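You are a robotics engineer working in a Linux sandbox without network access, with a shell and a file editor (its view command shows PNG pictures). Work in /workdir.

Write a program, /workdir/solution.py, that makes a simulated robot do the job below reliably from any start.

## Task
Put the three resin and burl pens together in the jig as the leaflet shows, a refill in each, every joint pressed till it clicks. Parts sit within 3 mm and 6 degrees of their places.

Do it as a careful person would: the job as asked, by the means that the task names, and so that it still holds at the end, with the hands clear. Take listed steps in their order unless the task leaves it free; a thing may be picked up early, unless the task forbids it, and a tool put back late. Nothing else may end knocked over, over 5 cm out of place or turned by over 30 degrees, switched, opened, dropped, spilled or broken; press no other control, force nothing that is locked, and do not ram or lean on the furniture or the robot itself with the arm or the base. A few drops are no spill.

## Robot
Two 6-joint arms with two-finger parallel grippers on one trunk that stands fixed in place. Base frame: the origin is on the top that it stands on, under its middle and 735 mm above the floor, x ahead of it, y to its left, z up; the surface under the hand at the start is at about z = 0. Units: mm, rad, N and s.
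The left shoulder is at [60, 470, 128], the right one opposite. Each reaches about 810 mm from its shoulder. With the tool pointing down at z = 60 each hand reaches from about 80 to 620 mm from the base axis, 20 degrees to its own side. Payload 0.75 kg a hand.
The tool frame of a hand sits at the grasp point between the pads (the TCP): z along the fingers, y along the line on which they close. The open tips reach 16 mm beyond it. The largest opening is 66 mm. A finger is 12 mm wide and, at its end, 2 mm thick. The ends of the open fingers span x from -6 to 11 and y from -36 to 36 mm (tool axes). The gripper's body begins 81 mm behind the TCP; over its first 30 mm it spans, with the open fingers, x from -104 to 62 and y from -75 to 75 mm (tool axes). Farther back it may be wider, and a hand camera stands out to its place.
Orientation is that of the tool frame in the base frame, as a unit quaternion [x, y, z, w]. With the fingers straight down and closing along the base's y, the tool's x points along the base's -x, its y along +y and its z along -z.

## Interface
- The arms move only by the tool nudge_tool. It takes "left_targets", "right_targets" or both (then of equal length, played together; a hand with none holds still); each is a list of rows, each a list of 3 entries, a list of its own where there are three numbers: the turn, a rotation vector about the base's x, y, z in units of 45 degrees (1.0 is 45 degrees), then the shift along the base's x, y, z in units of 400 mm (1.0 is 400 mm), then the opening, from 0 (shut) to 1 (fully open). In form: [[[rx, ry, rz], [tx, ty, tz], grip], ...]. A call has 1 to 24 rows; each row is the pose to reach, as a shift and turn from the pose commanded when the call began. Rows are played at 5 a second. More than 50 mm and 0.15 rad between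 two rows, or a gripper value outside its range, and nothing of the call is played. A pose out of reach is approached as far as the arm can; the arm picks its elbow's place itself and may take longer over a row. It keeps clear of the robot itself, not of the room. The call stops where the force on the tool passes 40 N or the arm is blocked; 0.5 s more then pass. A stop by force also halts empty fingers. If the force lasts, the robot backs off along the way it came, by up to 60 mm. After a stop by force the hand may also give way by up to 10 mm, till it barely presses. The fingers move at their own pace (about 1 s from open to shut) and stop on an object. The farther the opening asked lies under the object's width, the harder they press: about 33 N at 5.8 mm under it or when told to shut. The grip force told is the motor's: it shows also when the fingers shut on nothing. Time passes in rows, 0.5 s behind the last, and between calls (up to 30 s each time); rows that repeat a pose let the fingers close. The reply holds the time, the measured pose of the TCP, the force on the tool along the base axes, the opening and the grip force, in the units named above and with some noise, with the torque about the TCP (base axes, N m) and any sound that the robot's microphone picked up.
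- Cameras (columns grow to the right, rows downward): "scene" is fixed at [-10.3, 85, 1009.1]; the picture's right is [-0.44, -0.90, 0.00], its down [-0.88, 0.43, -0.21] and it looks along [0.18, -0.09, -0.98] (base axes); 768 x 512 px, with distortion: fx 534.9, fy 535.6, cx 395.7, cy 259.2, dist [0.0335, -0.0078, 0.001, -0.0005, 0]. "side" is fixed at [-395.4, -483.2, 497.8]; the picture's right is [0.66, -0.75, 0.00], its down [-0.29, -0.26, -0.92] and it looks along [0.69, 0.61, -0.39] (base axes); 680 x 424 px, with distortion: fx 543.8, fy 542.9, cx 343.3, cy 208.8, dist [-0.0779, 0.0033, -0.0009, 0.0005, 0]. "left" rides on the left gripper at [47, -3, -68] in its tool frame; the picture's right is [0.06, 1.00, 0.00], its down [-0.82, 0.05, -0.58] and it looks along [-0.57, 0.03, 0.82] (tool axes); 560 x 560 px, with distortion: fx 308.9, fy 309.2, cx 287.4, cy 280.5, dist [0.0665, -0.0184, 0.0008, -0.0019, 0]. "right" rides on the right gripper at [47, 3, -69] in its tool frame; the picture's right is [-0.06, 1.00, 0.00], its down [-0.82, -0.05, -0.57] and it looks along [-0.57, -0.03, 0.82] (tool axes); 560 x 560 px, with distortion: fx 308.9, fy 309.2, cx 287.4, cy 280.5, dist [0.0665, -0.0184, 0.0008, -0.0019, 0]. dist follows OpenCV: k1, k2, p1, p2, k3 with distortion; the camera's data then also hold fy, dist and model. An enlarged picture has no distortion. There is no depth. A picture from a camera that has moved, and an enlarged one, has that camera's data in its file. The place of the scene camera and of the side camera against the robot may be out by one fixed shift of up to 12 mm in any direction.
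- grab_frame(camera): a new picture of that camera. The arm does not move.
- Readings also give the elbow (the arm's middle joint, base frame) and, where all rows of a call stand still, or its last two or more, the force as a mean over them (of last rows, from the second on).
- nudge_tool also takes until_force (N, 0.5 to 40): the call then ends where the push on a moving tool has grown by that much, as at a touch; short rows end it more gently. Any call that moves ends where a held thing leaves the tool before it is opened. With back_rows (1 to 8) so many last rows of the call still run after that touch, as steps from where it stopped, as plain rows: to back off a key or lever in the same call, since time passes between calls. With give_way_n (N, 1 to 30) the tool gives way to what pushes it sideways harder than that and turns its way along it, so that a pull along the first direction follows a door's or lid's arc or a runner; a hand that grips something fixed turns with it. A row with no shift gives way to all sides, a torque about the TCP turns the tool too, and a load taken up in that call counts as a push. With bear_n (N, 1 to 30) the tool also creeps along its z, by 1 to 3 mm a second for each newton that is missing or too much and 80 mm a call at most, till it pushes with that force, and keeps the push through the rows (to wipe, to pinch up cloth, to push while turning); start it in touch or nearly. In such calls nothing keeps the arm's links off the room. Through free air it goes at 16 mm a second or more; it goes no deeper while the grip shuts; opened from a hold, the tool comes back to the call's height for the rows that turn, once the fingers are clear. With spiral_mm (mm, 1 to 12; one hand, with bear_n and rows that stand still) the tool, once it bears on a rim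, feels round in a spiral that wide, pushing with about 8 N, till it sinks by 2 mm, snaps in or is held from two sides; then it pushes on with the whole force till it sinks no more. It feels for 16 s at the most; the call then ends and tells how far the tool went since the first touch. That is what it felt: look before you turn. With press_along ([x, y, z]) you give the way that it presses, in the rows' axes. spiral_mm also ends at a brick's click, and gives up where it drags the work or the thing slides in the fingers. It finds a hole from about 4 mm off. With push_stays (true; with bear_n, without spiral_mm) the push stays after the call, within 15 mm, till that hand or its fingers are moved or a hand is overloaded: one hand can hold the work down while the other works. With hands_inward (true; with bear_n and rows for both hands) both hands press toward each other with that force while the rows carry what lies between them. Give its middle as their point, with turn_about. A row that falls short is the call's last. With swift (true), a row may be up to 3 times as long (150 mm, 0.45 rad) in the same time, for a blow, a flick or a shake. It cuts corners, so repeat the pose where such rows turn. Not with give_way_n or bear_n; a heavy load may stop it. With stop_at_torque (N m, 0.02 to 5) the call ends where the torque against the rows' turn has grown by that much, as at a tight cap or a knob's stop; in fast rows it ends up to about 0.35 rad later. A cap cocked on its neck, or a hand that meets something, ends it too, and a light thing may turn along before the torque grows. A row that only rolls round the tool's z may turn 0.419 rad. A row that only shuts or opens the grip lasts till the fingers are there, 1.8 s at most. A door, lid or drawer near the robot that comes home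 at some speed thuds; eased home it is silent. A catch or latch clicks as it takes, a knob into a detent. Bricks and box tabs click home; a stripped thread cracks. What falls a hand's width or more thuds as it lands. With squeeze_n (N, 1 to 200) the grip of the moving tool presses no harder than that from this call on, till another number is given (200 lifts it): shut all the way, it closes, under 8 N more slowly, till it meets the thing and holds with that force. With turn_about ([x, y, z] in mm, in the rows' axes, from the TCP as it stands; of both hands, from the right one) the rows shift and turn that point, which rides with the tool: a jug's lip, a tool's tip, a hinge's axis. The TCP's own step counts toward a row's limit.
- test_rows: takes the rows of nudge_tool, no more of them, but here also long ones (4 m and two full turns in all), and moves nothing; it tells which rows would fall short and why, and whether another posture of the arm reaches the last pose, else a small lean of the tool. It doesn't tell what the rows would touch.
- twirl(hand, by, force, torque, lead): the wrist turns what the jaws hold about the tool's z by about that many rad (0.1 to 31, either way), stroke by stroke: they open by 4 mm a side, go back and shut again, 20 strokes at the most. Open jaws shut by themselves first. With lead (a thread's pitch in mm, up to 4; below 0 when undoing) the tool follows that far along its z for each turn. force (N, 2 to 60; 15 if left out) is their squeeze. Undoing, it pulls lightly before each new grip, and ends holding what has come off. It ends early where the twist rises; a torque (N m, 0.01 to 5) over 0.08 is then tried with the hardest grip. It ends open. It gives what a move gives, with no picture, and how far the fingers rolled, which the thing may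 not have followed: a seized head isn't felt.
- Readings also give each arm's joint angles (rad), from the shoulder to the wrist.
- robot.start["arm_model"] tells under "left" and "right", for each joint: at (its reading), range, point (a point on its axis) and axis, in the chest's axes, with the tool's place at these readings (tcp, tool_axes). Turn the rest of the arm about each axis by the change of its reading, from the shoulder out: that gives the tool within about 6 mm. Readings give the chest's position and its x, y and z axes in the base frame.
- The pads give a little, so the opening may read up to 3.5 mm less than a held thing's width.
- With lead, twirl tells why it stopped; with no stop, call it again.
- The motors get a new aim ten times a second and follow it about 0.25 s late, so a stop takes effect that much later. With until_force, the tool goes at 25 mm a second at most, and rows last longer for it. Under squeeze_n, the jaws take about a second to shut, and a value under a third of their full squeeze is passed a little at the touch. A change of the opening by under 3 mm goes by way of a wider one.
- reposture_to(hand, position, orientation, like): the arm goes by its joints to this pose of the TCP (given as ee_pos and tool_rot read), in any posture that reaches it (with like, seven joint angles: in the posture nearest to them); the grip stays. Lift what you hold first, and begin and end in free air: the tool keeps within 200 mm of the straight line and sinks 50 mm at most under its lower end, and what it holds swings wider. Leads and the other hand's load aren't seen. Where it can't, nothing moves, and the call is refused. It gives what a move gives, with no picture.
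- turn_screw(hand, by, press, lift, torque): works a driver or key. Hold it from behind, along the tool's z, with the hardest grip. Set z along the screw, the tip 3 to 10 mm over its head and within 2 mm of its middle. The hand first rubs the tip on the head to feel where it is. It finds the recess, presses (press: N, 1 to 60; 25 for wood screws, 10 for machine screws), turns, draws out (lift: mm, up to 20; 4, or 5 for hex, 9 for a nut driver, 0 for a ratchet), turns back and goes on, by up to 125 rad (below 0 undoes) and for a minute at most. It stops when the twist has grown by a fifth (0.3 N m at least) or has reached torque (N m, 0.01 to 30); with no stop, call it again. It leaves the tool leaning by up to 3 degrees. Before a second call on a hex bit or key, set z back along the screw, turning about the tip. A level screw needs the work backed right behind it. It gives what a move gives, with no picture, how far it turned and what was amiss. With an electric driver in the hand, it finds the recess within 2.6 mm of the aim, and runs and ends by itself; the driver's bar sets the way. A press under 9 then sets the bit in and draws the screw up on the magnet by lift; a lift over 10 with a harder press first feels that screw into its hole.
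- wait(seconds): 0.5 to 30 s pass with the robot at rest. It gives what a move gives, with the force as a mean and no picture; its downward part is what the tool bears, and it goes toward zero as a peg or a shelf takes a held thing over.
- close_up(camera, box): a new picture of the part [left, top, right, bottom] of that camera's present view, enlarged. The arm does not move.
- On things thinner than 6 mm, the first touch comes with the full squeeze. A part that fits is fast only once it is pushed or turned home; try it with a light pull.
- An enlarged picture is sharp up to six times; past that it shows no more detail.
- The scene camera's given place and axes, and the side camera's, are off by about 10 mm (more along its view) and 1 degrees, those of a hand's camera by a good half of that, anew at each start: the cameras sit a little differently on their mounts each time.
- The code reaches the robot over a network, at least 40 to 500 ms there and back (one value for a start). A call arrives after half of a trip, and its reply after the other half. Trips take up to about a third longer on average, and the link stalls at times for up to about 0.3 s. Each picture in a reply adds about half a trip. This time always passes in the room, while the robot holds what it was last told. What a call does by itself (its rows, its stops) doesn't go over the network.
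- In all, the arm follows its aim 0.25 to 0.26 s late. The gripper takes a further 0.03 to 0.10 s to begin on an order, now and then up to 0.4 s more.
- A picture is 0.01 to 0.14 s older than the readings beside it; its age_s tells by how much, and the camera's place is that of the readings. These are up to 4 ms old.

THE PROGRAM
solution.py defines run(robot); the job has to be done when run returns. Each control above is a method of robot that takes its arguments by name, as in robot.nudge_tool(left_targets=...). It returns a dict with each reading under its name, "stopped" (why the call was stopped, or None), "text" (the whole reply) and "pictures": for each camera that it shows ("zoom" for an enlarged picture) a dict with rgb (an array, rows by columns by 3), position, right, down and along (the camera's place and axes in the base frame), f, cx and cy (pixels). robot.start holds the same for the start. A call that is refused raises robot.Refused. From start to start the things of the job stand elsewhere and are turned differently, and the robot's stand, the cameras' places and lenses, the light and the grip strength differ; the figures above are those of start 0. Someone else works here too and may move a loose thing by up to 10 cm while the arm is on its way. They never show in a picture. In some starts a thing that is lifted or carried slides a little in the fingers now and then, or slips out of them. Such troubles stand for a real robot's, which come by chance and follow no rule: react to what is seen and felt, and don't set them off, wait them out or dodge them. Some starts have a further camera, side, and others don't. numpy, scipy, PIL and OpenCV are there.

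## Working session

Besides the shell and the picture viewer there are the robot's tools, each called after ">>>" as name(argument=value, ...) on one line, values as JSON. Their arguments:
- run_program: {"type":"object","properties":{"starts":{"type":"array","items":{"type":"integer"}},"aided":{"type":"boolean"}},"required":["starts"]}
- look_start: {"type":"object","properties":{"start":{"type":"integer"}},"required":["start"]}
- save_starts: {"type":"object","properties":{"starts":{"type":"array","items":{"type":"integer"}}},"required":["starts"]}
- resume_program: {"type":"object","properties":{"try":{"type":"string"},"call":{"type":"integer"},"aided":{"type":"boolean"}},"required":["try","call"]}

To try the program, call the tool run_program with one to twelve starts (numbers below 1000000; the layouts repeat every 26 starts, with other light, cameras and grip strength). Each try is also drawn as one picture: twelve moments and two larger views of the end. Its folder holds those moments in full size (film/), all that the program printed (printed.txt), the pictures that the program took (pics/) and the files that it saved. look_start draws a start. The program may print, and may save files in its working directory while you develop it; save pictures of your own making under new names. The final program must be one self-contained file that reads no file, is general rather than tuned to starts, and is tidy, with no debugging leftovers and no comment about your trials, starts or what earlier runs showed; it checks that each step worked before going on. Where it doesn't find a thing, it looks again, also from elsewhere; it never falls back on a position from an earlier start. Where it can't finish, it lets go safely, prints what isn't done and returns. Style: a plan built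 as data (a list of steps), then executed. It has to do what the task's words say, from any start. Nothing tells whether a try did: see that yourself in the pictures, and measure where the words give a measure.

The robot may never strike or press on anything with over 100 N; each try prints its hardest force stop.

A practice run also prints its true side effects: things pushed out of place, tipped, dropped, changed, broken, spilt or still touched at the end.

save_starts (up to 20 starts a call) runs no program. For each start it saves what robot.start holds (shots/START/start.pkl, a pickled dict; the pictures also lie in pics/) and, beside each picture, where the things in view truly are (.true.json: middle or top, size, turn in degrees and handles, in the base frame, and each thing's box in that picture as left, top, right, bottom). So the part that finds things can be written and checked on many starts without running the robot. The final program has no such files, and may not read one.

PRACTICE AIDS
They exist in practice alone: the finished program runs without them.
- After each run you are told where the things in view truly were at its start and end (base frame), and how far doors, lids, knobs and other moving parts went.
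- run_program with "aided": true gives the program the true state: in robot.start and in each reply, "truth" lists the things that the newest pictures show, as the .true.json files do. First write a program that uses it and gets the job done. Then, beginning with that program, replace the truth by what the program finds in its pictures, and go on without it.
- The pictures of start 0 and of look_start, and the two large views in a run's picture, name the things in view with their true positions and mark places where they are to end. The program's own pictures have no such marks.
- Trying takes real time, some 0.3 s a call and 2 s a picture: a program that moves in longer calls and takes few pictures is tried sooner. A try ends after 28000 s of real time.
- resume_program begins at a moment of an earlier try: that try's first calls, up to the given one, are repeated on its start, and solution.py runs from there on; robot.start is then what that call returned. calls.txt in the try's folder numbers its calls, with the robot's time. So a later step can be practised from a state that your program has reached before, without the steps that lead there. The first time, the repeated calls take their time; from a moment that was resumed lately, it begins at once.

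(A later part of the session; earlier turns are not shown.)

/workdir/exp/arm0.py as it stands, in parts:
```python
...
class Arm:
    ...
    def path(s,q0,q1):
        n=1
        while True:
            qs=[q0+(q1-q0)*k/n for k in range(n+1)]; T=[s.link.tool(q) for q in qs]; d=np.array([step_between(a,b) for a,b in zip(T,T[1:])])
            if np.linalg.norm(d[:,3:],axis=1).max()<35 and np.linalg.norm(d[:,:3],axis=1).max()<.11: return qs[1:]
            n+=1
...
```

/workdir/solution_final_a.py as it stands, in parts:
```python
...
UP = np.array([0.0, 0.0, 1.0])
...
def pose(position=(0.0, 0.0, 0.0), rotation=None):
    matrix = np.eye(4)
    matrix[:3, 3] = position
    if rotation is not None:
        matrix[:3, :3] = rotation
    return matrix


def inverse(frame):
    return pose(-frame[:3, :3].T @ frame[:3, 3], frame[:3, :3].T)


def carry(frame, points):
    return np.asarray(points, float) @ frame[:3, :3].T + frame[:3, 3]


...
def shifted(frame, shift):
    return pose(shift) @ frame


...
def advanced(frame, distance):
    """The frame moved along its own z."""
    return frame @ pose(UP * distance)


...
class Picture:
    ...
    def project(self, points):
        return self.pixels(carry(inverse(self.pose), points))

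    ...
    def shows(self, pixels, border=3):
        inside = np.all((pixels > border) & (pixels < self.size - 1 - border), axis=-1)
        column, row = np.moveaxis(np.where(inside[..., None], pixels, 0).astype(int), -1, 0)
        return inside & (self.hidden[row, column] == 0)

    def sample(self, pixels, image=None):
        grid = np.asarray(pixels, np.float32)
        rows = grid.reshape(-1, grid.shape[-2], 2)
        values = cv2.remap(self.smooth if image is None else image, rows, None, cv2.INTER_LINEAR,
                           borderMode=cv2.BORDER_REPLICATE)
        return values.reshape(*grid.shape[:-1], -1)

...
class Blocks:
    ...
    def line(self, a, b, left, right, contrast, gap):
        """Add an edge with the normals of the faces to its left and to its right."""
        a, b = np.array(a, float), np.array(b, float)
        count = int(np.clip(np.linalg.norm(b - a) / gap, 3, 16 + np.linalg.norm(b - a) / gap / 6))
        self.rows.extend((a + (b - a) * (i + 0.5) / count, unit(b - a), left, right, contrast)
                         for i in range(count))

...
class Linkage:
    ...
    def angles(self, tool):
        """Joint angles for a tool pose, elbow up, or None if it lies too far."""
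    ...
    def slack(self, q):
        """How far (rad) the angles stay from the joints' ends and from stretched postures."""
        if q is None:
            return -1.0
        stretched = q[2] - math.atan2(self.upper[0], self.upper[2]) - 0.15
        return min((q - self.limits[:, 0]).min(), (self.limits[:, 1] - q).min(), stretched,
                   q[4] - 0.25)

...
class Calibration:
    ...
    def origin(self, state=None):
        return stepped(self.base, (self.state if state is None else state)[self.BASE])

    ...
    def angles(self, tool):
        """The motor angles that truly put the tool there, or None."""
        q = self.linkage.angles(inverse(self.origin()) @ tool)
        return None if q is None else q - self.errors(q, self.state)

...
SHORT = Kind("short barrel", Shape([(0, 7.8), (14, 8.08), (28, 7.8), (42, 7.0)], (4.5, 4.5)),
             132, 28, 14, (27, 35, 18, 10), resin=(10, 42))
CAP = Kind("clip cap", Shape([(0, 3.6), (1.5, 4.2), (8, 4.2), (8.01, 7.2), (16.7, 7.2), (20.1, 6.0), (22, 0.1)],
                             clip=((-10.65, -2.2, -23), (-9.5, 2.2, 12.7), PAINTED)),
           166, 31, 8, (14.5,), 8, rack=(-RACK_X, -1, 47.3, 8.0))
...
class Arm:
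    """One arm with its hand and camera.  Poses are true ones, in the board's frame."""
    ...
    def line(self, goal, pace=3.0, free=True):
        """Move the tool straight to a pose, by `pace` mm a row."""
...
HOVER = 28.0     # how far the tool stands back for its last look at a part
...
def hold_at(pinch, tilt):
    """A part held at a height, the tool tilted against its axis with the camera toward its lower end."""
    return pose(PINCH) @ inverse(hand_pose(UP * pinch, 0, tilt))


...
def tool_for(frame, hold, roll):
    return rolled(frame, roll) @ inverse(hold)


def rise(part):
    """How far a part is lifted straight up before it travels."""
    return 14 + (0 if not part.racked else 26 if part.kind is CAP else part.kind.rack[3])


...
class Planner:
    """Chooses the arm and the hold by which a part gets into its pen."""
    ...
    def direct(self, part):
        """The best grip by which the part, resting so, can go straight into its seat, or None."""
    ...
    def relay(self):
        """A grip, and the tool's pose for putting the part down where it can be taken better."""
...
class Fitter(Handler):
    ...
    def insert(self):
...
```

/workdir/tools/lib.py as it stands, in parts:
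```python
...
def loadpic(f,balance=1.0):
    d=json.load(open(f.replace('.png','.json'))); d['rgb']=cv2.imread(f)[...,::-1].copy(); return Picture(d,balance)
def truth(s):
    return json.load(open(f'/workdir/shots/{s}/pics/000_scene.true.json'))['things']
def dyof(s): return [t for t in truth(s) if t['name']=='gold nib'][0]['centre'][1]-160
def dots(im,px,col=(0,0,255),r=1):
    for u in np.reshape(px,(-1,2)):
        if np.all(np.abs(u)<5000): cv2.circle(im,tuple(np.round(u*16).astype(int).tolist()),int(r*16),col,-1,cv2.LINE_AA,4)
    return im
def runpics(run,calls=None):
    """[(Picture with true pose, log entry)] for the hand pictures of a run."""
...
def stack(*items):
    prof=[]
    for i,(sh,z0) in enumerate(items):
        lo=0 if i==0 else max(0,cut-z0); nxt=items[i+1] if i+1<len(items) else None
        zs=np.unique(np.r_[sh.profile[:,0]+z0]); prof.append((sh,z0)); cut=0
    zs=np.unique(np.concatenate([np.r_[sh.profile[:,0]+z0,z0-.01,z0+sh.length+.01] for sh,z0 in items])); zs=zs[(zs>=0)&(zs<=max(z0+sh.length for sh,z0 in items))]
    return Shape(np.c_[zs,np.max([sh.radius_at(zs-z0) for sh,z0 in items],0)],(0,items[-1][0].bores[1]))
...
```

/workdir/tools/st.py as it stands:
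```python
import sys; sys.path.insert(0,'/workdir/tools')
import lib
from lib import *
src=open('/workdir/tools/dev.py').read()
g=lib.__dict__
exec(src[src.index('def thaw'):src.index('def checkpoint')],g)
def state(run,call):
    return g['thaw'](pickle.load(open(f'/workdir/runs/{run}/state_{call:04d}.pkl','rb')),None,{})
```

View /workdir/runs/057_start77/film.png

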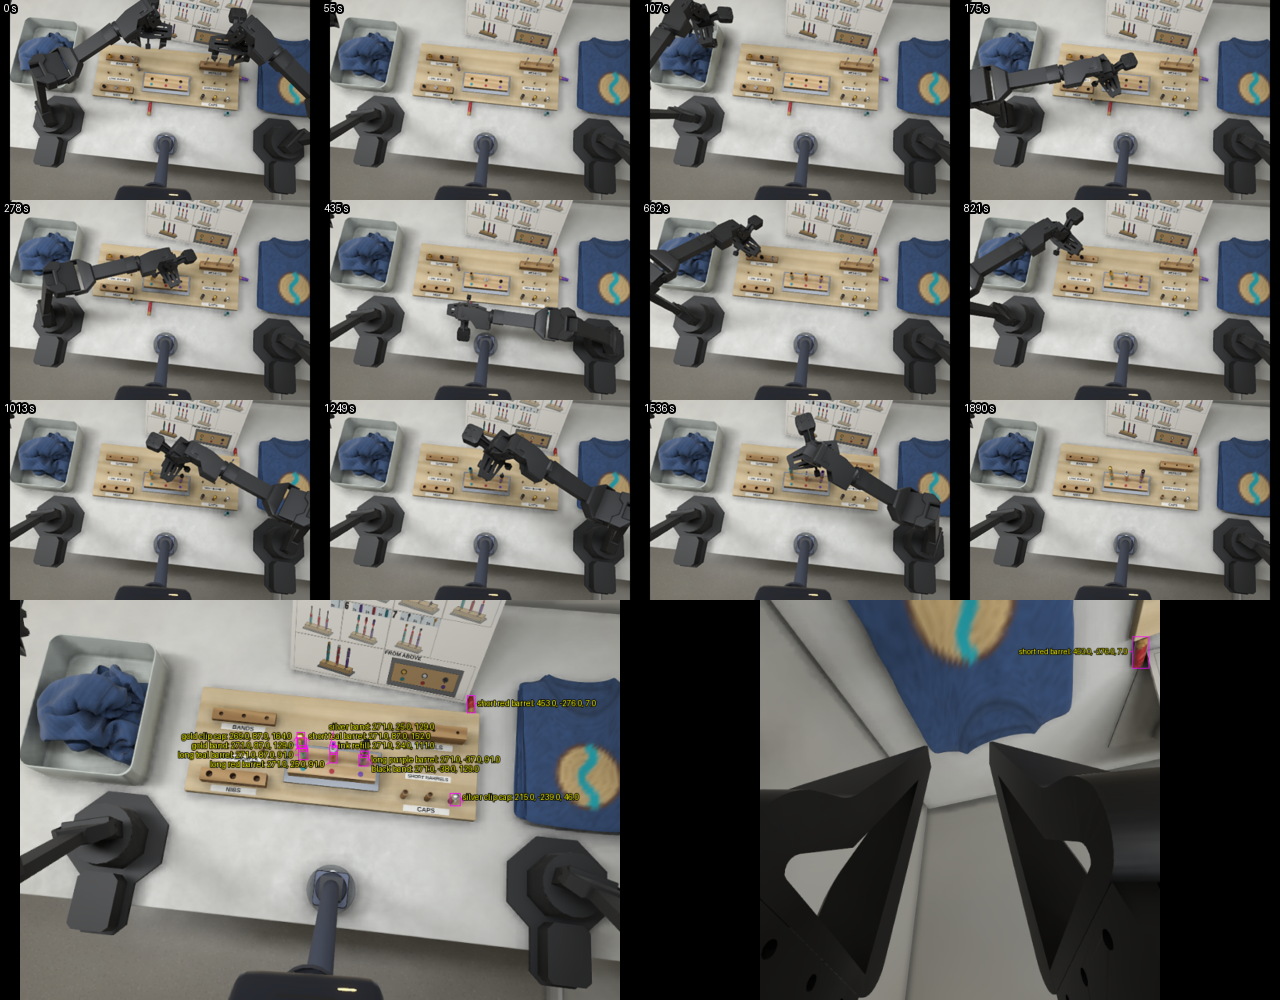

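```bash
cd /workdir && cat tools/lib.py | head -40; cat > /tmp/t1.py <<'E'
import sys; sys.path.insert(0,'/workdir/tools')
from st import *
import lib, time
g=lib.__dict__
np.set_printoptions(suppress=True,precision=1,linewidth=200)
for run,call in (('050_start23',24),('049_start51',71)):
    b=state(run,call)
    print(run, 'leaflet', b.leaflet[:3,3], np.degrees(np.arctan2(b.leaflet[1,1],b.leaflet[0,1]))-90)
    for p in b.parts:
        if p.kind.resin: print(p, None if p.pose is None else (p.middle, p.pose[:3,2].round(2).tolist()))
    for a in b.arms: print(a.side, carry(a.calibration.origin(), a.linkage.shoulder))
E
python3 /tmp/t1.py
```

```text
import glob,json,pickle,sys,os,cv2,numpy as np
sys.path.insert(0,'/workdir/tools'); from mont import mont
np.set_printoptions(precision=2,suppress=True,linewidth=200)
exec(compile(''.join(open(f).read() for f in sorted(glob.glob('/workdir/src/*.py'))),'/workdir/view/all.py','exec'))
open('/workdir/view/all.py','w').write(''.join(open(f).read() for f in sorted(glob.glob('/workdir/src/*.py'))))
NOTES=[]
def note(*a): NOTES.append(a)
def loadpic(f,balance=1.0):
    d=json.load(open(f.replace('.png','.json'))); d['rgb']=cv2.imread(f)[...,::-1].copy(); return Picture(d,balance)
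def truth(s):
    return json.load(open(f'/workdir/shots/{s}/pics/000_scene.true.json'))['things']
def dyof(s): return [t for t in truth(s) if t['name']=='gold nib'][0]['centre'][1]-160
def dots(im,px,col=(0,0,255),r=1):
    for u in np.reshape(px,(-1,2)):
        if np.all(np.abs(u)<5000): cv2.circle(im,tuple(np.round(u*16).astype(int).tolist()),int(r*16),col,-1,cv2.LINE_AA,4)
    return im
def runpics(run,calls=None):
    """[(Picture with true pose, log entry)] for the hand pictures of a run."""
    log=pickle.load(open(f'/workdir/runs/{run}/log.pkl','rb')); ents=[e for e in log if e['kind']=='pic']; out=[]
    files=[f for f in sorted(glob.glob(f'/workdir/runs/{run}/pics/*.json'),key=lambda f:int(os.path.basename(f).split('_')[0])) if 'true' not in f and not os.path.basename(f).startswith('000')]
    for e in ents:
        while files:
            f=files.pop(0); d=json.load(open(f))
            if np.linalg.norm(np.array(d['position'])-e['told'][:3,3])<.02 and ('zoom' in f)==(e['box'] is not None):
                if calls is not None and e['call'] not in calls: break
                p=loadpic(f[:-5]+'.png',e.get('balance',1.0)); p.pose=e['pose']; p.file=f[:-5]+'.png'; hide_fingers(p,e['mount'],e['width']); out.append((p,e)); break
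    return out
_st=pickle.load(open('/workdir/shots/0/start.pkl','rb')); LINK={h:Linkage(_st['arm_model'][h],_st['chest position']) for h in('left','right')}
def flat(p,P,axis=(0,0,1),z=(-5,60),w=14,s=12):
    a=unit(np.array(axis,float)); P=np.array(P,float); u=unit(np.cross(a,p.pose[:3,3]-P))
    zz,xx=np.meshgrid(np.arange(z[1],z[0],-1/s),np.arange(-w,w,1/s),indexing='ij')
    im=p.sample(p.project(P+zz[...,None]*a+xx[...,None]*u),p.rgb)[...,::-1].copy(); o=im.copy()
    for x in range(-w,w+1,2): cv2.line(o,(int((x+w)*s),0),(int((x+w)*s),im.shape[0]),(255,255,255) if x%10 else (0,0,255),1)
    for k in range(int(z[0]),int(z[1])+1):
        if k%2==0: cv2.line(o,(0,int((z[1]-k)*s)),(im.shape[1],int((z[1]-k)*s)),(255,255,255) if k%10 else (0,0,255),1)
    im=cv2.addWeighted(im,.75,o,.25,0)
    for k in range(int(z[0]),int(z[1])+1):
        if k%10==0: cv2.putText(im,str(k),(0,int((z[1]-k)*s)),0,.45,(0,0,255),1)
    return im
def side_by_side(ims,f='/workdir/view/m.png'):
050_start23 leaflet [185.5 -15.    1.1] 1.0199667140267223
teal long barrel (array([ 47.6, 296.1,  47.2]), [0.0, -0.0, 1.0])
red long barrel (array([-131.1,  304.3,   29. ]), [-0.0, 0.0, 1.0])
purple long barrel (array([ -99.4, -107.8,   47. ]), [-0.0, -0.0, 1.0])
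teal short barrel (array([  -7. , -308.1,   38.4]), [-0.0, -0.0, 1.0])
red short barrel (array([-129.5, -257.4,   20.6]), [-0.0, -0.0, 1.0])
purple short barrel (array([-113.2, -376.3,    8.8]), [-0.9, -0.43, 0.03])
left [-225.6  446.8  128.3]
right [-215.2 -489.4  128.5]
049_start51 leaflet [184.  -80.8   1.5] -6.124554369232484
teal long barrel (array([-120. ,  138.1,   29.1]), [-0.0, 0.0, 1.0])
red long barrel (array([-142.8,   60.4,    7.6]), [-1.0, -0.01, 0.0])
purple long barrel (array([ 28.4, 129.8,  46.9]), [0.0, 0.0, 1.0])
teal short barrel (array([-131.8, -270.7,   21. ]), [-0.0, -0.0, 1.0])
red short barrel (array([ 162.7, -300.4,    7.6]), [1.0, 0.09, 0.03])
purple short barrel (array([  38.9, -340.9,    7.5]), [-0.19, -0.98, -0.0])
left [-228.4  444.   128. ]
right [-235.5 -495.1  127.3]
```

```bash
cd /workdir && cat > /tmp/t2.py <<'E'
import sys; sys.path.insert(0,'/workdir/tools')
from st import *
import lib, time
g=lib.__dict__
np.set_printoptions(suppress=True,precision=1,linewidth=200)
Arm.fouls=lambda s,t: False
for run,call,pen in (('050_start23',24,'purple'),('049_start51',71,'red')):
    b=state(run,call)
    for p in b.parts: p.__dict__.setdefault('tried',()); 
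    part=b.part(SHORT,pen)
    for p in b.parts:
        if p is not part and p.kind is not CAP: p.pose=None
    pl=Planner(b,part,pen)
    t=time.time(); d=pl.direct(part); print(run,'direct',d and (d.cost,d.what,d.arm.side),time.time()-t)
    t=time.time(); r=pl.relay(); print('relay',r[0] and (r[0].cost, r[0].arm.side, r[1].cost, r[1].frame[:3,3]),time.time()-t)
    arm=b.arms[1]
    for pinch in (27,18,10):
      for tilt in [s*t for s in (1,-1) for t in (45,60,75,90,105,120,135,150)]:
        hold=hold_at(pinch,tilt)
        across = carry(inverse(part.pose), part.pose[:3, 3] + UP * (-1 if hold[2, 0] > 0 else 1))
        roll=math.degrees(math.atan2(across[1], across[0]))
        tool=tool_for(part.pose,hold,roll)
        out=[]
        for T in [tool, advanced(tool, -HOVER), shifted(tool, UP * rise(part))]:
            q=arm.calibration.angles(T)
            if q is None: out.append('none'); continue
            gaps=pl.round_part.gaps(arm,q,23)
            out.append(f'slack {arm.linkage.slack(q):.2f} gap {gaps.min():.1f}')
        print(pinch,tilt,out, None if q is None else q.round(2))
E
python3 /tmp/t2.py
```

```text
Traceback (most recent call last):
  File "/tmp/t2.py", line 14, in <module>
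    t=time.time(); d=pl.direct(part); print(run,'direct',d and (d.cost,d.what,d.arm.side),time.time()-t)
                     ~~~~~~~~~^^^^^^
  File "/workdir/view/all.py", line 1776, in direct
    if cost >= best.cost or not sees_below(arm, hold):
                                ~~~~~~~~~~^^^^^^^^^^^
  File "/workdir/view/all.py", line 1710, in sees_below
    return arm.lens.shows(arm.lens.pixels(carry(inverse(arm.calibration.mount()) @ hold, -22 * UP)), 12)
           ~~~~~~~~~~~~~~^^^^^^^^^^^^^^^^^^^^^^^^^^^^^^^^^^^^^^^^^^^^^^^^^^^^^^^^^^^^^^^^^^^^^^^^^^^^^^^
  File "/workdir/view/all.py", line 174, in shows
    return inside & (self.hidden[row, column] == 0)
                     ^^^^^^^^^^^
AttributeError: 'Picture' object has no attribute 'hidden'. Did you mean: 'hide'?
```

```bash
cd /workdir && cat >> tools/st.py <<'E'
_state=state
def state(run,call):
    b=_state(run,call)
    for arm in b.arms:
        arm.lens.hidden=np.zeros((560,560),np.uint8); arm.__dict__.setdefault('guessed',False)
    return b
E
python3 /tmp/t2.py
```

```text
050_start23 direct None 0.6799678802490234
relay None 0.09739375114440918
27 45 ['slack 0.02 gap -53.8', 'slack 0.08 gap -55.9', 'slack 0.05 gap -52.0'] [ 2.2 -0.6  3.1 -0.9  1.  -0.8]
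27 60 ['slack 0.11 gap -46.4', 'slack 0.16 gap -45.8', 'slack 0.14 gap -46.4'] [ 1.5 -0.8  3.  -0.6  0.8 -1.6]
27 75 ['slack 0.24 gap -41.0', 'slack 0.30 gap -39.5', 'slack 0.27 gap -39.5'] [ 1.1 -0.7  2.8 -0.2  0.7 -2.4]
27 90 ['slack 0.35 gap -26.8', 'slack 0.35 gap -16.0', 'slack 0.35 gap -17.6'] [ 0.8 -0.5  2.7  0.   0.9 -2.7]
27 105 ['slack 0.19 gap -22.4', 'slack 0.20 gap -12.2', 'slack 0.20 gap -15.6'] [ 0.7 -0.2  2.5  0.1  1.  -2.9]
27 120 ['slack 0.12 gap -24.1', 'slack 0.12 gap -12.4', 'slack 0.12 gap -18.8'] [ 0.7 -0.   2.4  0.1  1.2 -2.9]
27 135 ['slack 0.07 gap -23.9', 'slack 0.08 gap -11.9', 'slack 0.08 gap -20.6'] [ 0.6  0.2  2.3  0.1  1.4 -3. ]
27 150 ['slack 0.05 gap -16.6', 'slack 0.06 gap -11.4', 'slack 0.05 gap -16.6'] [ 0.6  0.4  2.2  0.1  1.6 -3. ]
27 -45 ['slack 0.03 gap -51.7', 'slack 0.08 gap -53.9', 'slack 0.06 gap -47.5'] [ 2.1 -0.7  3.  -0.9  1.   2.3]
27 -60 ['slack 0.12 gap -32.0', 'slack 0.17 gap -30.5', 'slack 0.16 gap -28.4'] [ 1.4 -0.8  3.  -0.6  0.8  1.4]
27 -75 ['slack 0.26 gap -16.4', 'slack 0.31 gap -15.8', 'slack 0.29 gap -16.4'] [ 1.  -0.6  2.8 -0.2  0.7  0.7]
27 -90 ['slack 0.41 gap -17.8', 'slack 0.46 gap -17.0', 'slack 0.43 gap -17.6'] [ 0.8 -0.4  2.7  0.   0.9  0.4]
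27 -105 ['slack 0.55 gap -24.3', 'slack 0.62 gap -8.6', 'slack 0.57 gap -12.1'] [ 0.7 -0.2  2.5  0.1  1.   0.3]
27 -120 ['slack 0.70 gap -24.9', 'slack 0.77 gap -10.0', 'slack 0.71 gap -18.6'] [0.7 0.  2.4 0.1 1.2 0.2]
27 -135 ['slack 0.83 gap -23.0', 'slack 0.77 gap -9.9', 'slack 0.82 gap -18.7'] [0.6 0.2 2.3 0.1 1.4 0.2]
27 -150 ['slack 0.69 gap -26.7', 'slack 0.60 gap -27.3', 'slack 0.65 gap -26.5'] [0.6 0.4 2.2 0.1 1.6 0.1]
18 45 ['slack 0.02 gap -51.2', 'slack 0.07 gap -52.5', 'slack 0.05 gap -49.9'] [ 2.1 -0.6  3.1 -0.9  1.  -0.8]
18 60 ['slack 0.12 gap -45.6', 'slack 0.17 gap -45.5', 'slack 0.15 gap -45.6'] [ 1.4 -0.8  3.  -0.6  0.7 -1.7]
18 75 ['slack 0.26 gap -37.1', 'slack 0.31 gap -36.9', 'slack 0.29 gap -35.6'] [ 1.  -0.6  2.8 -0.2  0.7 -2.4]
18 90 ['slack 0.33 gap -23.4', 'slack 0.33 gap -17.0', 'slack 0.33 gap -17.6'] [ 0.8 -0.4  2.7  0.   0.8 -2.7]
18 105 ['slack 0.18 gap -22.7', 'slack 0.19 gap -8.3', 'slack 0.19 gap -11.8'] [ 0.7 -0.2  2.5  0.1  1.  -2.9]
18 120 ['slack 0.11 gap -21.7', 'slack 0.12 gap -8.5', 'slack 0.12 gap -15.4'] [ 0.7  0.   2.4  0.1  1.2 -2.9]
18 135 ['slack 0.07 gap -21.1', 'slack 0.08 gap -8.0', 'slack 0.08 gap -16.8'] [ 0.6  0.2  2.2  0.1  1.4 -3. ]
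18 150 ['slack 0.05 gap -12.7', 'slack 0.06 gap -11.1', 'slack 0.05 gap -12.7'] [ 0.6  0.4  2.1  0.1  1.6 -3. ]
18 -45 ['slack 0.03 gap -47.9', 'slack 0.08 gap -50.0', 'slack 0.05 gap -47.7'] [ 2.  -0.7  3.  -0.9  0.9  2.2]
18 -60 ['slack 0.13 gap -26.9', 'slack 0.18 gap -26.6', 'slack 0.17 gap -20.9'] [ 1.3 -0.8  2.9 -0.6  0.7  1.3]
18 -75 ['slack 0.28 gap -20.1', 'slack 0.33 gap -17.9', 'slack 0.31 gap -17.1'] [ 1.  -0.6  2.8 -0.2  0.7  0.7]
18 -90 ['slack 0.43 gap -15.3', 'slack 0.49 gap -14.6', 'slack 0.46 gap -15.3'] [ 0.8 -0.4  2.6  0.   0.8  0.4]
18 -105 ['slack 0.58 gap -20.8', 'slack 0.65 gap -4.7', 'slack 0.60 gap -10.6'] [ 0.7 -0.2  2.5  0.1  1.   0.3]
18 -120 ['slack 0.73 gap -23.2', 'slack 0.80 gap -9.1', 'slack 0.74 gap -17.8'] [0.7 0.1 2.4 0.1 1.2 0.2]
18 -135 ['slack 0.86 gap -19.1', 'slack 0.76 gap -9.9', 'slack 0.81 gap -15.0'] [0.6 0.3 2.2 0.1 1.4 0.2]
18 -150 ['slack 0.67 gap -26.4', 'slack 0.58 gap -27.6', 'slack 0.63 gap -26.8'] [0.6 0.5 2.1 0.1 1.6 0.1]
10 45 ['slack 0.02 gap -51.4', 'slack 0.06 gap -48.7', 'slack 0.04 gap -46.5'] [ 1.9 -0.6  3.1 -1.   0.9 -0.9]
10 60 ['slack 0.13 gap -45.3', 'slack 0.17 gap -46.2', 'slack 0.16 gap -45.3'] [ 1.3 -0.7  2.9 -0.6  0.6 -1.8]
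10 75 ['slack 0.28 gap -33.7', 'slack 0.33 gap -34.0', 'slack 0.31 gap -32.2'] [ 1.  -0.6  2.8 -0.2  0.7 -2.5]
10 90 ['slack 0.31 gap -20.3', 'slack 0.31 gap -14.9', 'slack 0.31 gap -15.6'] [ 0.8 -0.4  2.6  0.   0.8 -2.7]
10 105 ['slack 0.17 gap -20.1', 'slack 0.18 gap -4.9', 'slack 0.18 gap -9.0'] [ 0.7 -0.2  2.5  0.1  1.  -2.9]
10 120 ['slack 0.11 gap -21.9', 'slack 0.11 gap -5.9', 'slack 0.11 gap -15.7'] [ 0.7  0.   2.4  0.1  1.2 -2.9]
10 135 ['slack 0.07 gap -17.6', 'slack 0.08 gap -5.3', 'slack 0.08 gap -13.3'] [ 0.6  0.2  2.2  0.1  1.4 -3. ]
10 150 ['slack 0.05 gap -12.4', 'slack 0.06 gap -10.8', 'slack 0.05 gap -9.9'] [ 0.6  0.5  2.1  0.1  1.6 -3. ]
10 -45 ['slack 0.03 gap -46.9', 'slack 0.07 gap -46.6', 'slack 0.06 gap -44.4'] [ 1.9 -0.7  3.  -1.   0.9  2.2]
10 -60 ['slack 0.15 gap -21.0', 'slack 0.19 gap -23.2', 'slack 0.18 gap -17.7'] [ 1.3 -0.7  2.9 -0.6  0.6  1.3]
10 -75 ['slack 0.30 gap -20.3', 'slack 0.34 gap -14.5', 'slack 0.33 gap -17.8'] [ 0.9 -0.6  2.8 -0.2  0.7  0.7]
10 -90 ['slack 0.45 gap -14.4', 'slack 0.51 gap -11.1', 'slack 0.48 gap -11.9'] [ 0.8 -0.4  2.6  0.   0.8  0.4]
10 -105 ['slack 0.61 gap -20.6', 'slack 0.67 gap -1.3', 'slack 0.63 gap -10.9'] [ 0.7 -0.1  2.5  0.1  1.   0.3]
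10 -120 ['slack 0.75 gap -19.8', 'slack 0.83 gap -8.1', 'slack 0.77 gap -14.4'] [0.7 0.1 2.3 0.1 1.2 0.2]
10 -135 ['slack 0.84 gap -15.7', 'slack 0.75 gap -7.7', 'slack 0.80 gap -15.3'] [0.6 0.3 2.2 0.1 1.4 0.2]
10 -150 ['slack 0.66 gap -26.6', 'slack 0.57 gap -27.8', 'slack 0.62 gap -27.0'] [0.6 0.5 2.1 0.1 1.6 0.1]
049_start51 direct None 0.4698641300201416
relay None 0.0833442211151123
27 45 ['slack 0.06 gap -72.1', 'none', 'slack 0.03 gap -72.1'] [0.4 1.1 0.6 0.2 2.2 0.3]
27 60 ['slack 0.39 gap -52.9', 'slack 0.34 gap -55.5', 'slack 0.41 gap -52.9'] [0.4 0.8 1.  0.1 1.8 0.3]
27 75 ['slack 0.60 gap -47.0', 'slack 0.61 gap -48.3', 'slack 0.62 gap -47.0'] [0.4 0.6 1.4 0.1 1.4 0.3]
27 90 ['slack 0.76 gap -38.9', 'slack 0.81 gap -24.2', 'slack 0.79 gap -31.9'] [ 0.5  0.4  1.6 -0.   1.1  0.4]
27 105 ['slack 0.44 gap -5.6', 'slack 0.51 gap 12.3', 'slack 0.48 gap -0.9'] [ 0.5  0.3  1.9 -0.2  0.7  0.5]
27 120 ['slack 0.14 gap -4.3', 'slack 0.20 gap 10.6', 'slack 0.18 gap -0.6'] [ 0.6  0.2  2.1 -0.7  0.4  1. ]
27 135 ['slack 0.17 gap -5.7', 'slack 0.18 gap 2.3', 'slack 0.16 gap 0.2'] [ 0.6  0.2  2.2 -1.8  0.4  2.2]
27 150 ['slack 0.24 gap -19.0', 'slack 0.27 gap -13.4', 'slack 0.29 gap -11.3'] [ 0.7  0.3  2.4 -2.3  0.7  2.8]
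27 -45 ['slack 0.08 gap -72.5', 'none', 'slack 0.05 gap -71.2'] [ 0.4  1.   0.7  0.2  2.1 -2.8]
27 -60 ['slack 0.21 gap -34.9', 'slack 0.22 gap -36.7', 'slack 0.21 gap -34.1'] [ 0.4  0.8  1.1  0.1  1.8 -2.8]
27 -75 ['slack 0.23 gap -29.0', 'slack 0.23 gap -29.0', 'slack 0.23 gap -28.1'] [ 0.4  0.6  1.4  0.1  1.4 -2.8]
27 -90 ['slack 0.30 gap -15.0', 'slack 0.30 gap -2.3', 'slack 0.30 gap -10.0'] [ 0.5  0.4  1.6 -0.   1.1 -2.8]
27 -105 ['slack 0.43 gap -5.6', 'slack 0.47 gap 11.9', 'slack 0.47 gap -1.3'] [ 0.5  0.3  1.9 -0.2  0.7 -2.6]
27 -120 ['slack 0.13 gap -4.3', 'slack 0.19 gap 13.4', 'slack 0.17 gap -0.8'] [ 0.6  0.2  2.1 -0.7  0.4 -2.1]
27 -135 ['slack 0.18 gap -9.9', 'slack 0.19 gap -4.3', 'slack 0.17 gap -6.4'] [ 0.6  0.2  2.3 -1.8  0.4 -0.9]
27 -150 ['slack 0.55 gap -26.8', 'slack 0.56 gap -27.9', 'slack 0.51 gap -27.2'] [ 0.7  0.3  2.4 -2.3  0.8 -0.4]
18 45 ['slack 0.11 gap -73.1', 'slack -0.08 gap -71.7', 'slack 0.08 gap -70.3'] [0.4 1.  0.8 0.2 2.1 0.3]
18 60 ['slack 0.43 gap -51.2', 'slack 0.38 gap -53.8', 'slack 0.45 gap -51.2'] [0.4 0.8 1.1 0.1 1.8 0.3]
18 75 ['slack 0.62 gap -45.3', 'slack 0.64 gap -45.8', 'slack 0.64 gap -44.6'] [0.4 0.6 1.4 0.1 1.4 0.3]
18 90 ['slack 0.77 gap -31.3', 'slack 0.83 gap -19.4', 'slack 0.81 gap -24.3'] [ 0.5  0.4  1.7 -0.   1.1  0.4]
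18 105 ['slack 0.43 gap -0.4', 'slack 0.50 gap 13.5', 'slack 0.47 gap 6.6'] [ 0.5  0.3  1.9 -0.2  0.7  0.6]
18 120 ['slack 0.14 gap -0.0', 'slack 0.20 gap 7.7', 'slack 0.17 gap 2.7'] [ 0.6  0.2  2.1 -0.7  0.4  1.1]
18 135 ['slack 0.18 gap -5.9', 'slack 0.19 gap -0.2', 'slack 0.17 gap 0.6'] [ 0.6  0.2  2.3 -1.8  0.4  2.2]
18 150 ['slack 0.23 gap -13.0', 'slack 0.26 gap -16.2', 'slack 0.28 gap -11.0'] [ 0.7  0.3  2.4 -2.3  0.8  2.8]
18 -45 ['slack 0.13 gap -72.2', 'slack -0.04 gap -70.4', 'slack 0.10 gap -65.0'] [ 0.4  1.   0.8  0.2  2.1 -2.8]
18 -60 ['slack 0.21 gap -32.3', 'slack 0.21 gap -34.9', 'slack 0.21 gap -32.3'] [ 0.4  0.8  1.1  0.1  1.7 -2.8]
18 -75 ['slack 0.23 gap -26.6', 'slack 0.23 gap -23.4', 'slack 0.23 gap -24.5'] [ 0.4  0.6  1.4  0.1  1.4 -2.8]
18 -90 ['slack 0.31 gap -9.5', 'slack 0.31 gap 5.2', 'slack 0.31 gap -2.5'] [ 0.5  0.4  1.7 -0.   1.1 -2.8]
18 -105 ['slack 0.42 gap -0.7', 'slack 0.49 gap 14.0', 'slack 0.46 gap 6.2'] [ 0.5  0.3  1.9 -0.2  0.7 -2.6]
18 -120 ['slack 0.13 gap -2.0', 'slack 0.19 gap 8.2', 'slack 0.16 gap 6.7'] [ 0.6  0.2  2.1 -0.7  0.4 -2. ]
18 -135 ['slack 0.19 gap -10.1', 'slack 0.20 gap -6.5', 'slack 0.18 gap -6.6'] [ 0.7  0.2  2.3 -1.8  0.4 -0.9]
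18 -150 ['slack 0.56 gap -27.0', 'slack 0.57 gap -28.1', 'slack 0.53 gap -27.5'] [ 0.7  0.3  2.4 -2.3  0.8 -0.3]
10 45 ['slack 0.15 gap -71.5', 'slack -0.00 gap -72.5', 'slack 0.13 gap -68.9'] [0.4 1.  0.8 0.2 2.1 0.3]
10 60 ['slack 0.46 gap -49.6', 'slack 0.41 gap -52.2', 'slack 0.47 gap -49.6'] [0.4 0.8 1.2 0.1 1.7 0.3]
10 75 ['slack 0.65 gap -43.3', 'slack 0.67 gap -43.6', 'slack 0.67 gap -42.3'] [0.4 0.6 1.4 0.1 1.4 0.3]
10 90 ['slack 0.76 gap -24.7', 'slack 0.83 gap -12.7', 'slack 0.80 gap -20.3'] [ 0.5  0.4  1.7 -0.   1.1  0.4]
10 105 ['slack 0.42 gap -0.5', 'slack 0.49 gap 10.8', 'slack 0.46 gap 5.8'] [ 0.5  0.3  1.9 -0.2  0.7  0.6]
10 120 ['slack 0.14 gap -2.2', 'slack 0.19 gap 7.0', 'slack 0.17 gap 3.2'] [ 0.6  0.2  2.1 -0.7  0.4  1.1]
10 135 ['slack 0.19 gap -6.2', 'slack 0.20 gap -4.3', 'slack 0.18 gap 1.3'] [ 0.7  0.2  2.3 -1.8  0.4  2.2]
10 150 ['slack 0.22 gap -13.2', 'slack 0.25 gap -12.4', 'slack 0.28 gap -13.1'] [ 0.7  0.3  2.4 -2.3  0.8  2.8]
10 -45 ['slack 0.17 gap -69.5', 'slack 0.02 gap -71.2', 'slack 0.14 gap -62.6'] [ 0.4  0.9  0.9  0.2  2.1 -2.8]
10 -60 ['slack 0.21 gap -30.8', 'slack 0.22 gap -33.4', 'slack 0.21 gap -30.8'] [ 0.4  0.7  1.2  0.1  1.7 -2.8]
10 -75 ['slack 0.23 gap -24.4', 'slack 0.24 gap -16.7', 'slack 0.24 gap -17.8'] [ 0.4  0.5  1.5  0.1  1.4 -2.8]
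10 -90 ['slack 0.31 gap -2.8', 'slack 0.31 gap 11.8', 'slack 0.31 gap 4.2'] [ 0.5  0.4  1.7 -0.   1.  -2.7]
10 -105 ['slack 0.40 gap -2.1', 'slack 0.48 gap 11.0', 'slack 0.45 gap 5.8'] [ 0.5  0.2  2.  -0.2  0.7 -2.6]
10 -120 ['slack 0.13 gap -3.7', 'slack 0.18 gap 5.9', 'slack 0.16 gap 3.7'] [ 0.6  0.2  2.2 -0.8  0.4 -2. ]
10 -135 ['slack 0.20 gap -11.7', 'slack 0.21 gap -9.2', 'slack 0.19 gap -6.8'] [ 0.7  0.2  2.3 -1.8  0.4 -0.9]
10 -150 ['slack 0.58 gap -27.3', 'slack 0.59 gap -28.4', 'slack 0.54 gap -27.7'] [ 0.7  0.3  2.4 -2.3  0.8 -0.3]
```

```bash
cd /workdir && cat > /tmp/t3.py <<'E'
import sys; sys.path.insert(0,'/workdir/tools')
from lib import *
ims=[]
for s in range(26):
    f=f'/workdir/shots/{s}/pics/000_scene.png'
    if not os.path.exists(f): print('no',s); continue
    p=loadpic(f); dy=dyof(s)-25
    x,y=np.meshgrid(np.arange(320,-330,-3.0),np.arange(700,-700,-3.0),indexing='ij')
    im=p.sample(p.project(np.stack([x+290,y+25+dy,0*x+10],-1)),p.rgb)[...,::-1].copy()
    for yy in (405,-405): cv2.line(im,(int((700-yy)/3),0),(int((700-yy)/3),300),(0,0,255),1)
    cv2.line(im,(0,150),(500,150),(0,0,255),1)
    cv2.putText(im,str(s),(5,20),0,.7,(0,255,255),2); ims.append(im)
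while len(ims)%4: ims.append(0*ims[0])
cv2.imwrite('/workdir/view/m.png',np.vstack([np.hstack(ims[i:i+4]) for i in range(0,len(ims),4)]))
print([t['name'] for t in truth(23)])
E
python3 /tmp/t3.py
```

```text
['gold nib', 'ink refill', 'silver nib', 'ink refill', 'black nib', 'ink refill', 'long teal barrel', 'gold band', 'short teal barrel', 'gold clip cap', 'long red barrel', 'silver band', 'short red barrel', 'silver clip cap', 'long purple barrel', 'black band']
```

View /workdir/view/m.png

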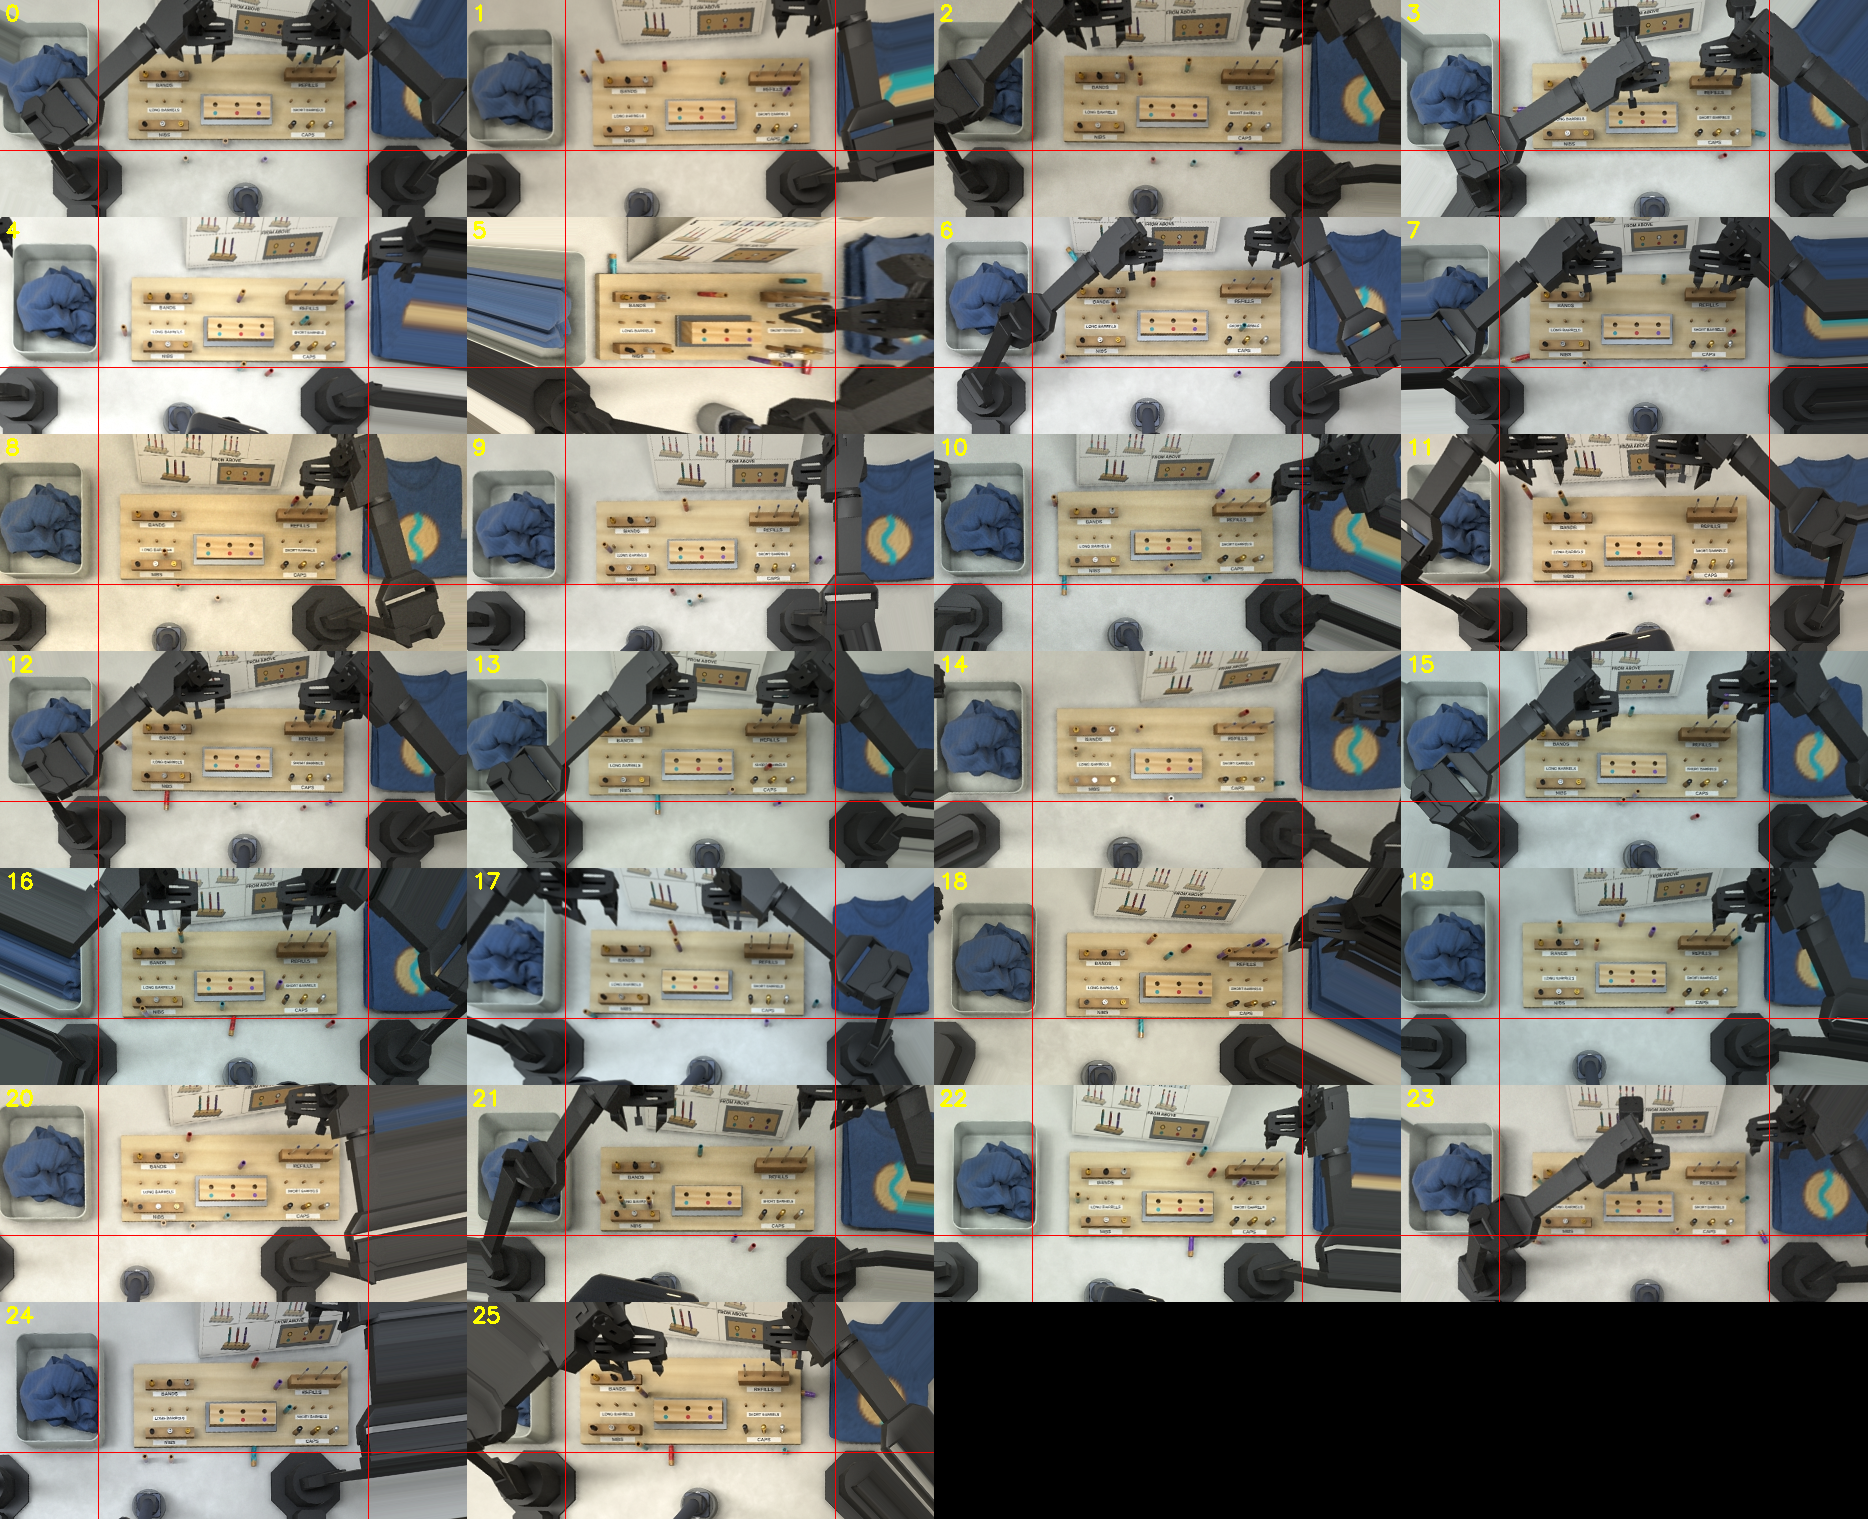

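```bash
cd /workdir && cat > /tmp/t4.py <<'E'
import sys; sys.path.insert(0,'/workdir/tools')
from lib import *
ims=[]
for run in ('050_start23','049_start51','054_start69'):
  n=0
  for p,e in runpics(run,range(0,700)):
    if e['box'] is not None: continue
    px=p.project([(-90,-420,20),(0,-420,20)])
    if p.shows(px,20).all() and carry(inverse(p.pose),(-90,-420,20))[2]>50 and n<3:
        im=p.rgb[...,::-1].copy(); n+=1
        for z,col in ((0,(0,255,0)),(30,(0,255,255)),(60,(0,0,255))):
            pts=np.vstack([np.linspace((-100,-408,z),(260,-408,z),60),np.linspace((-100,-408,z),(-100,-700,z),50)])
            pts=pts[carry(inverse(p.pose),pts)[:,2]>30]
            dots(im,p.project(pts),col)
        cv2.putText(im,f"{run} {e['call']} {p.pose[:3,3].round()}",(5,20),0,.55,(0,255,255),2); ims.append(im)
while len(ims)%3: ims.append(0*ims[0])
cv2.imwrite('/workdir/view/m.png',np.vstack([np.hstack(ims[i:i+3]) for i in range(0,len(ims),3)]))
E
python3 /tmp/t4.py
```

```text
(no output)
```

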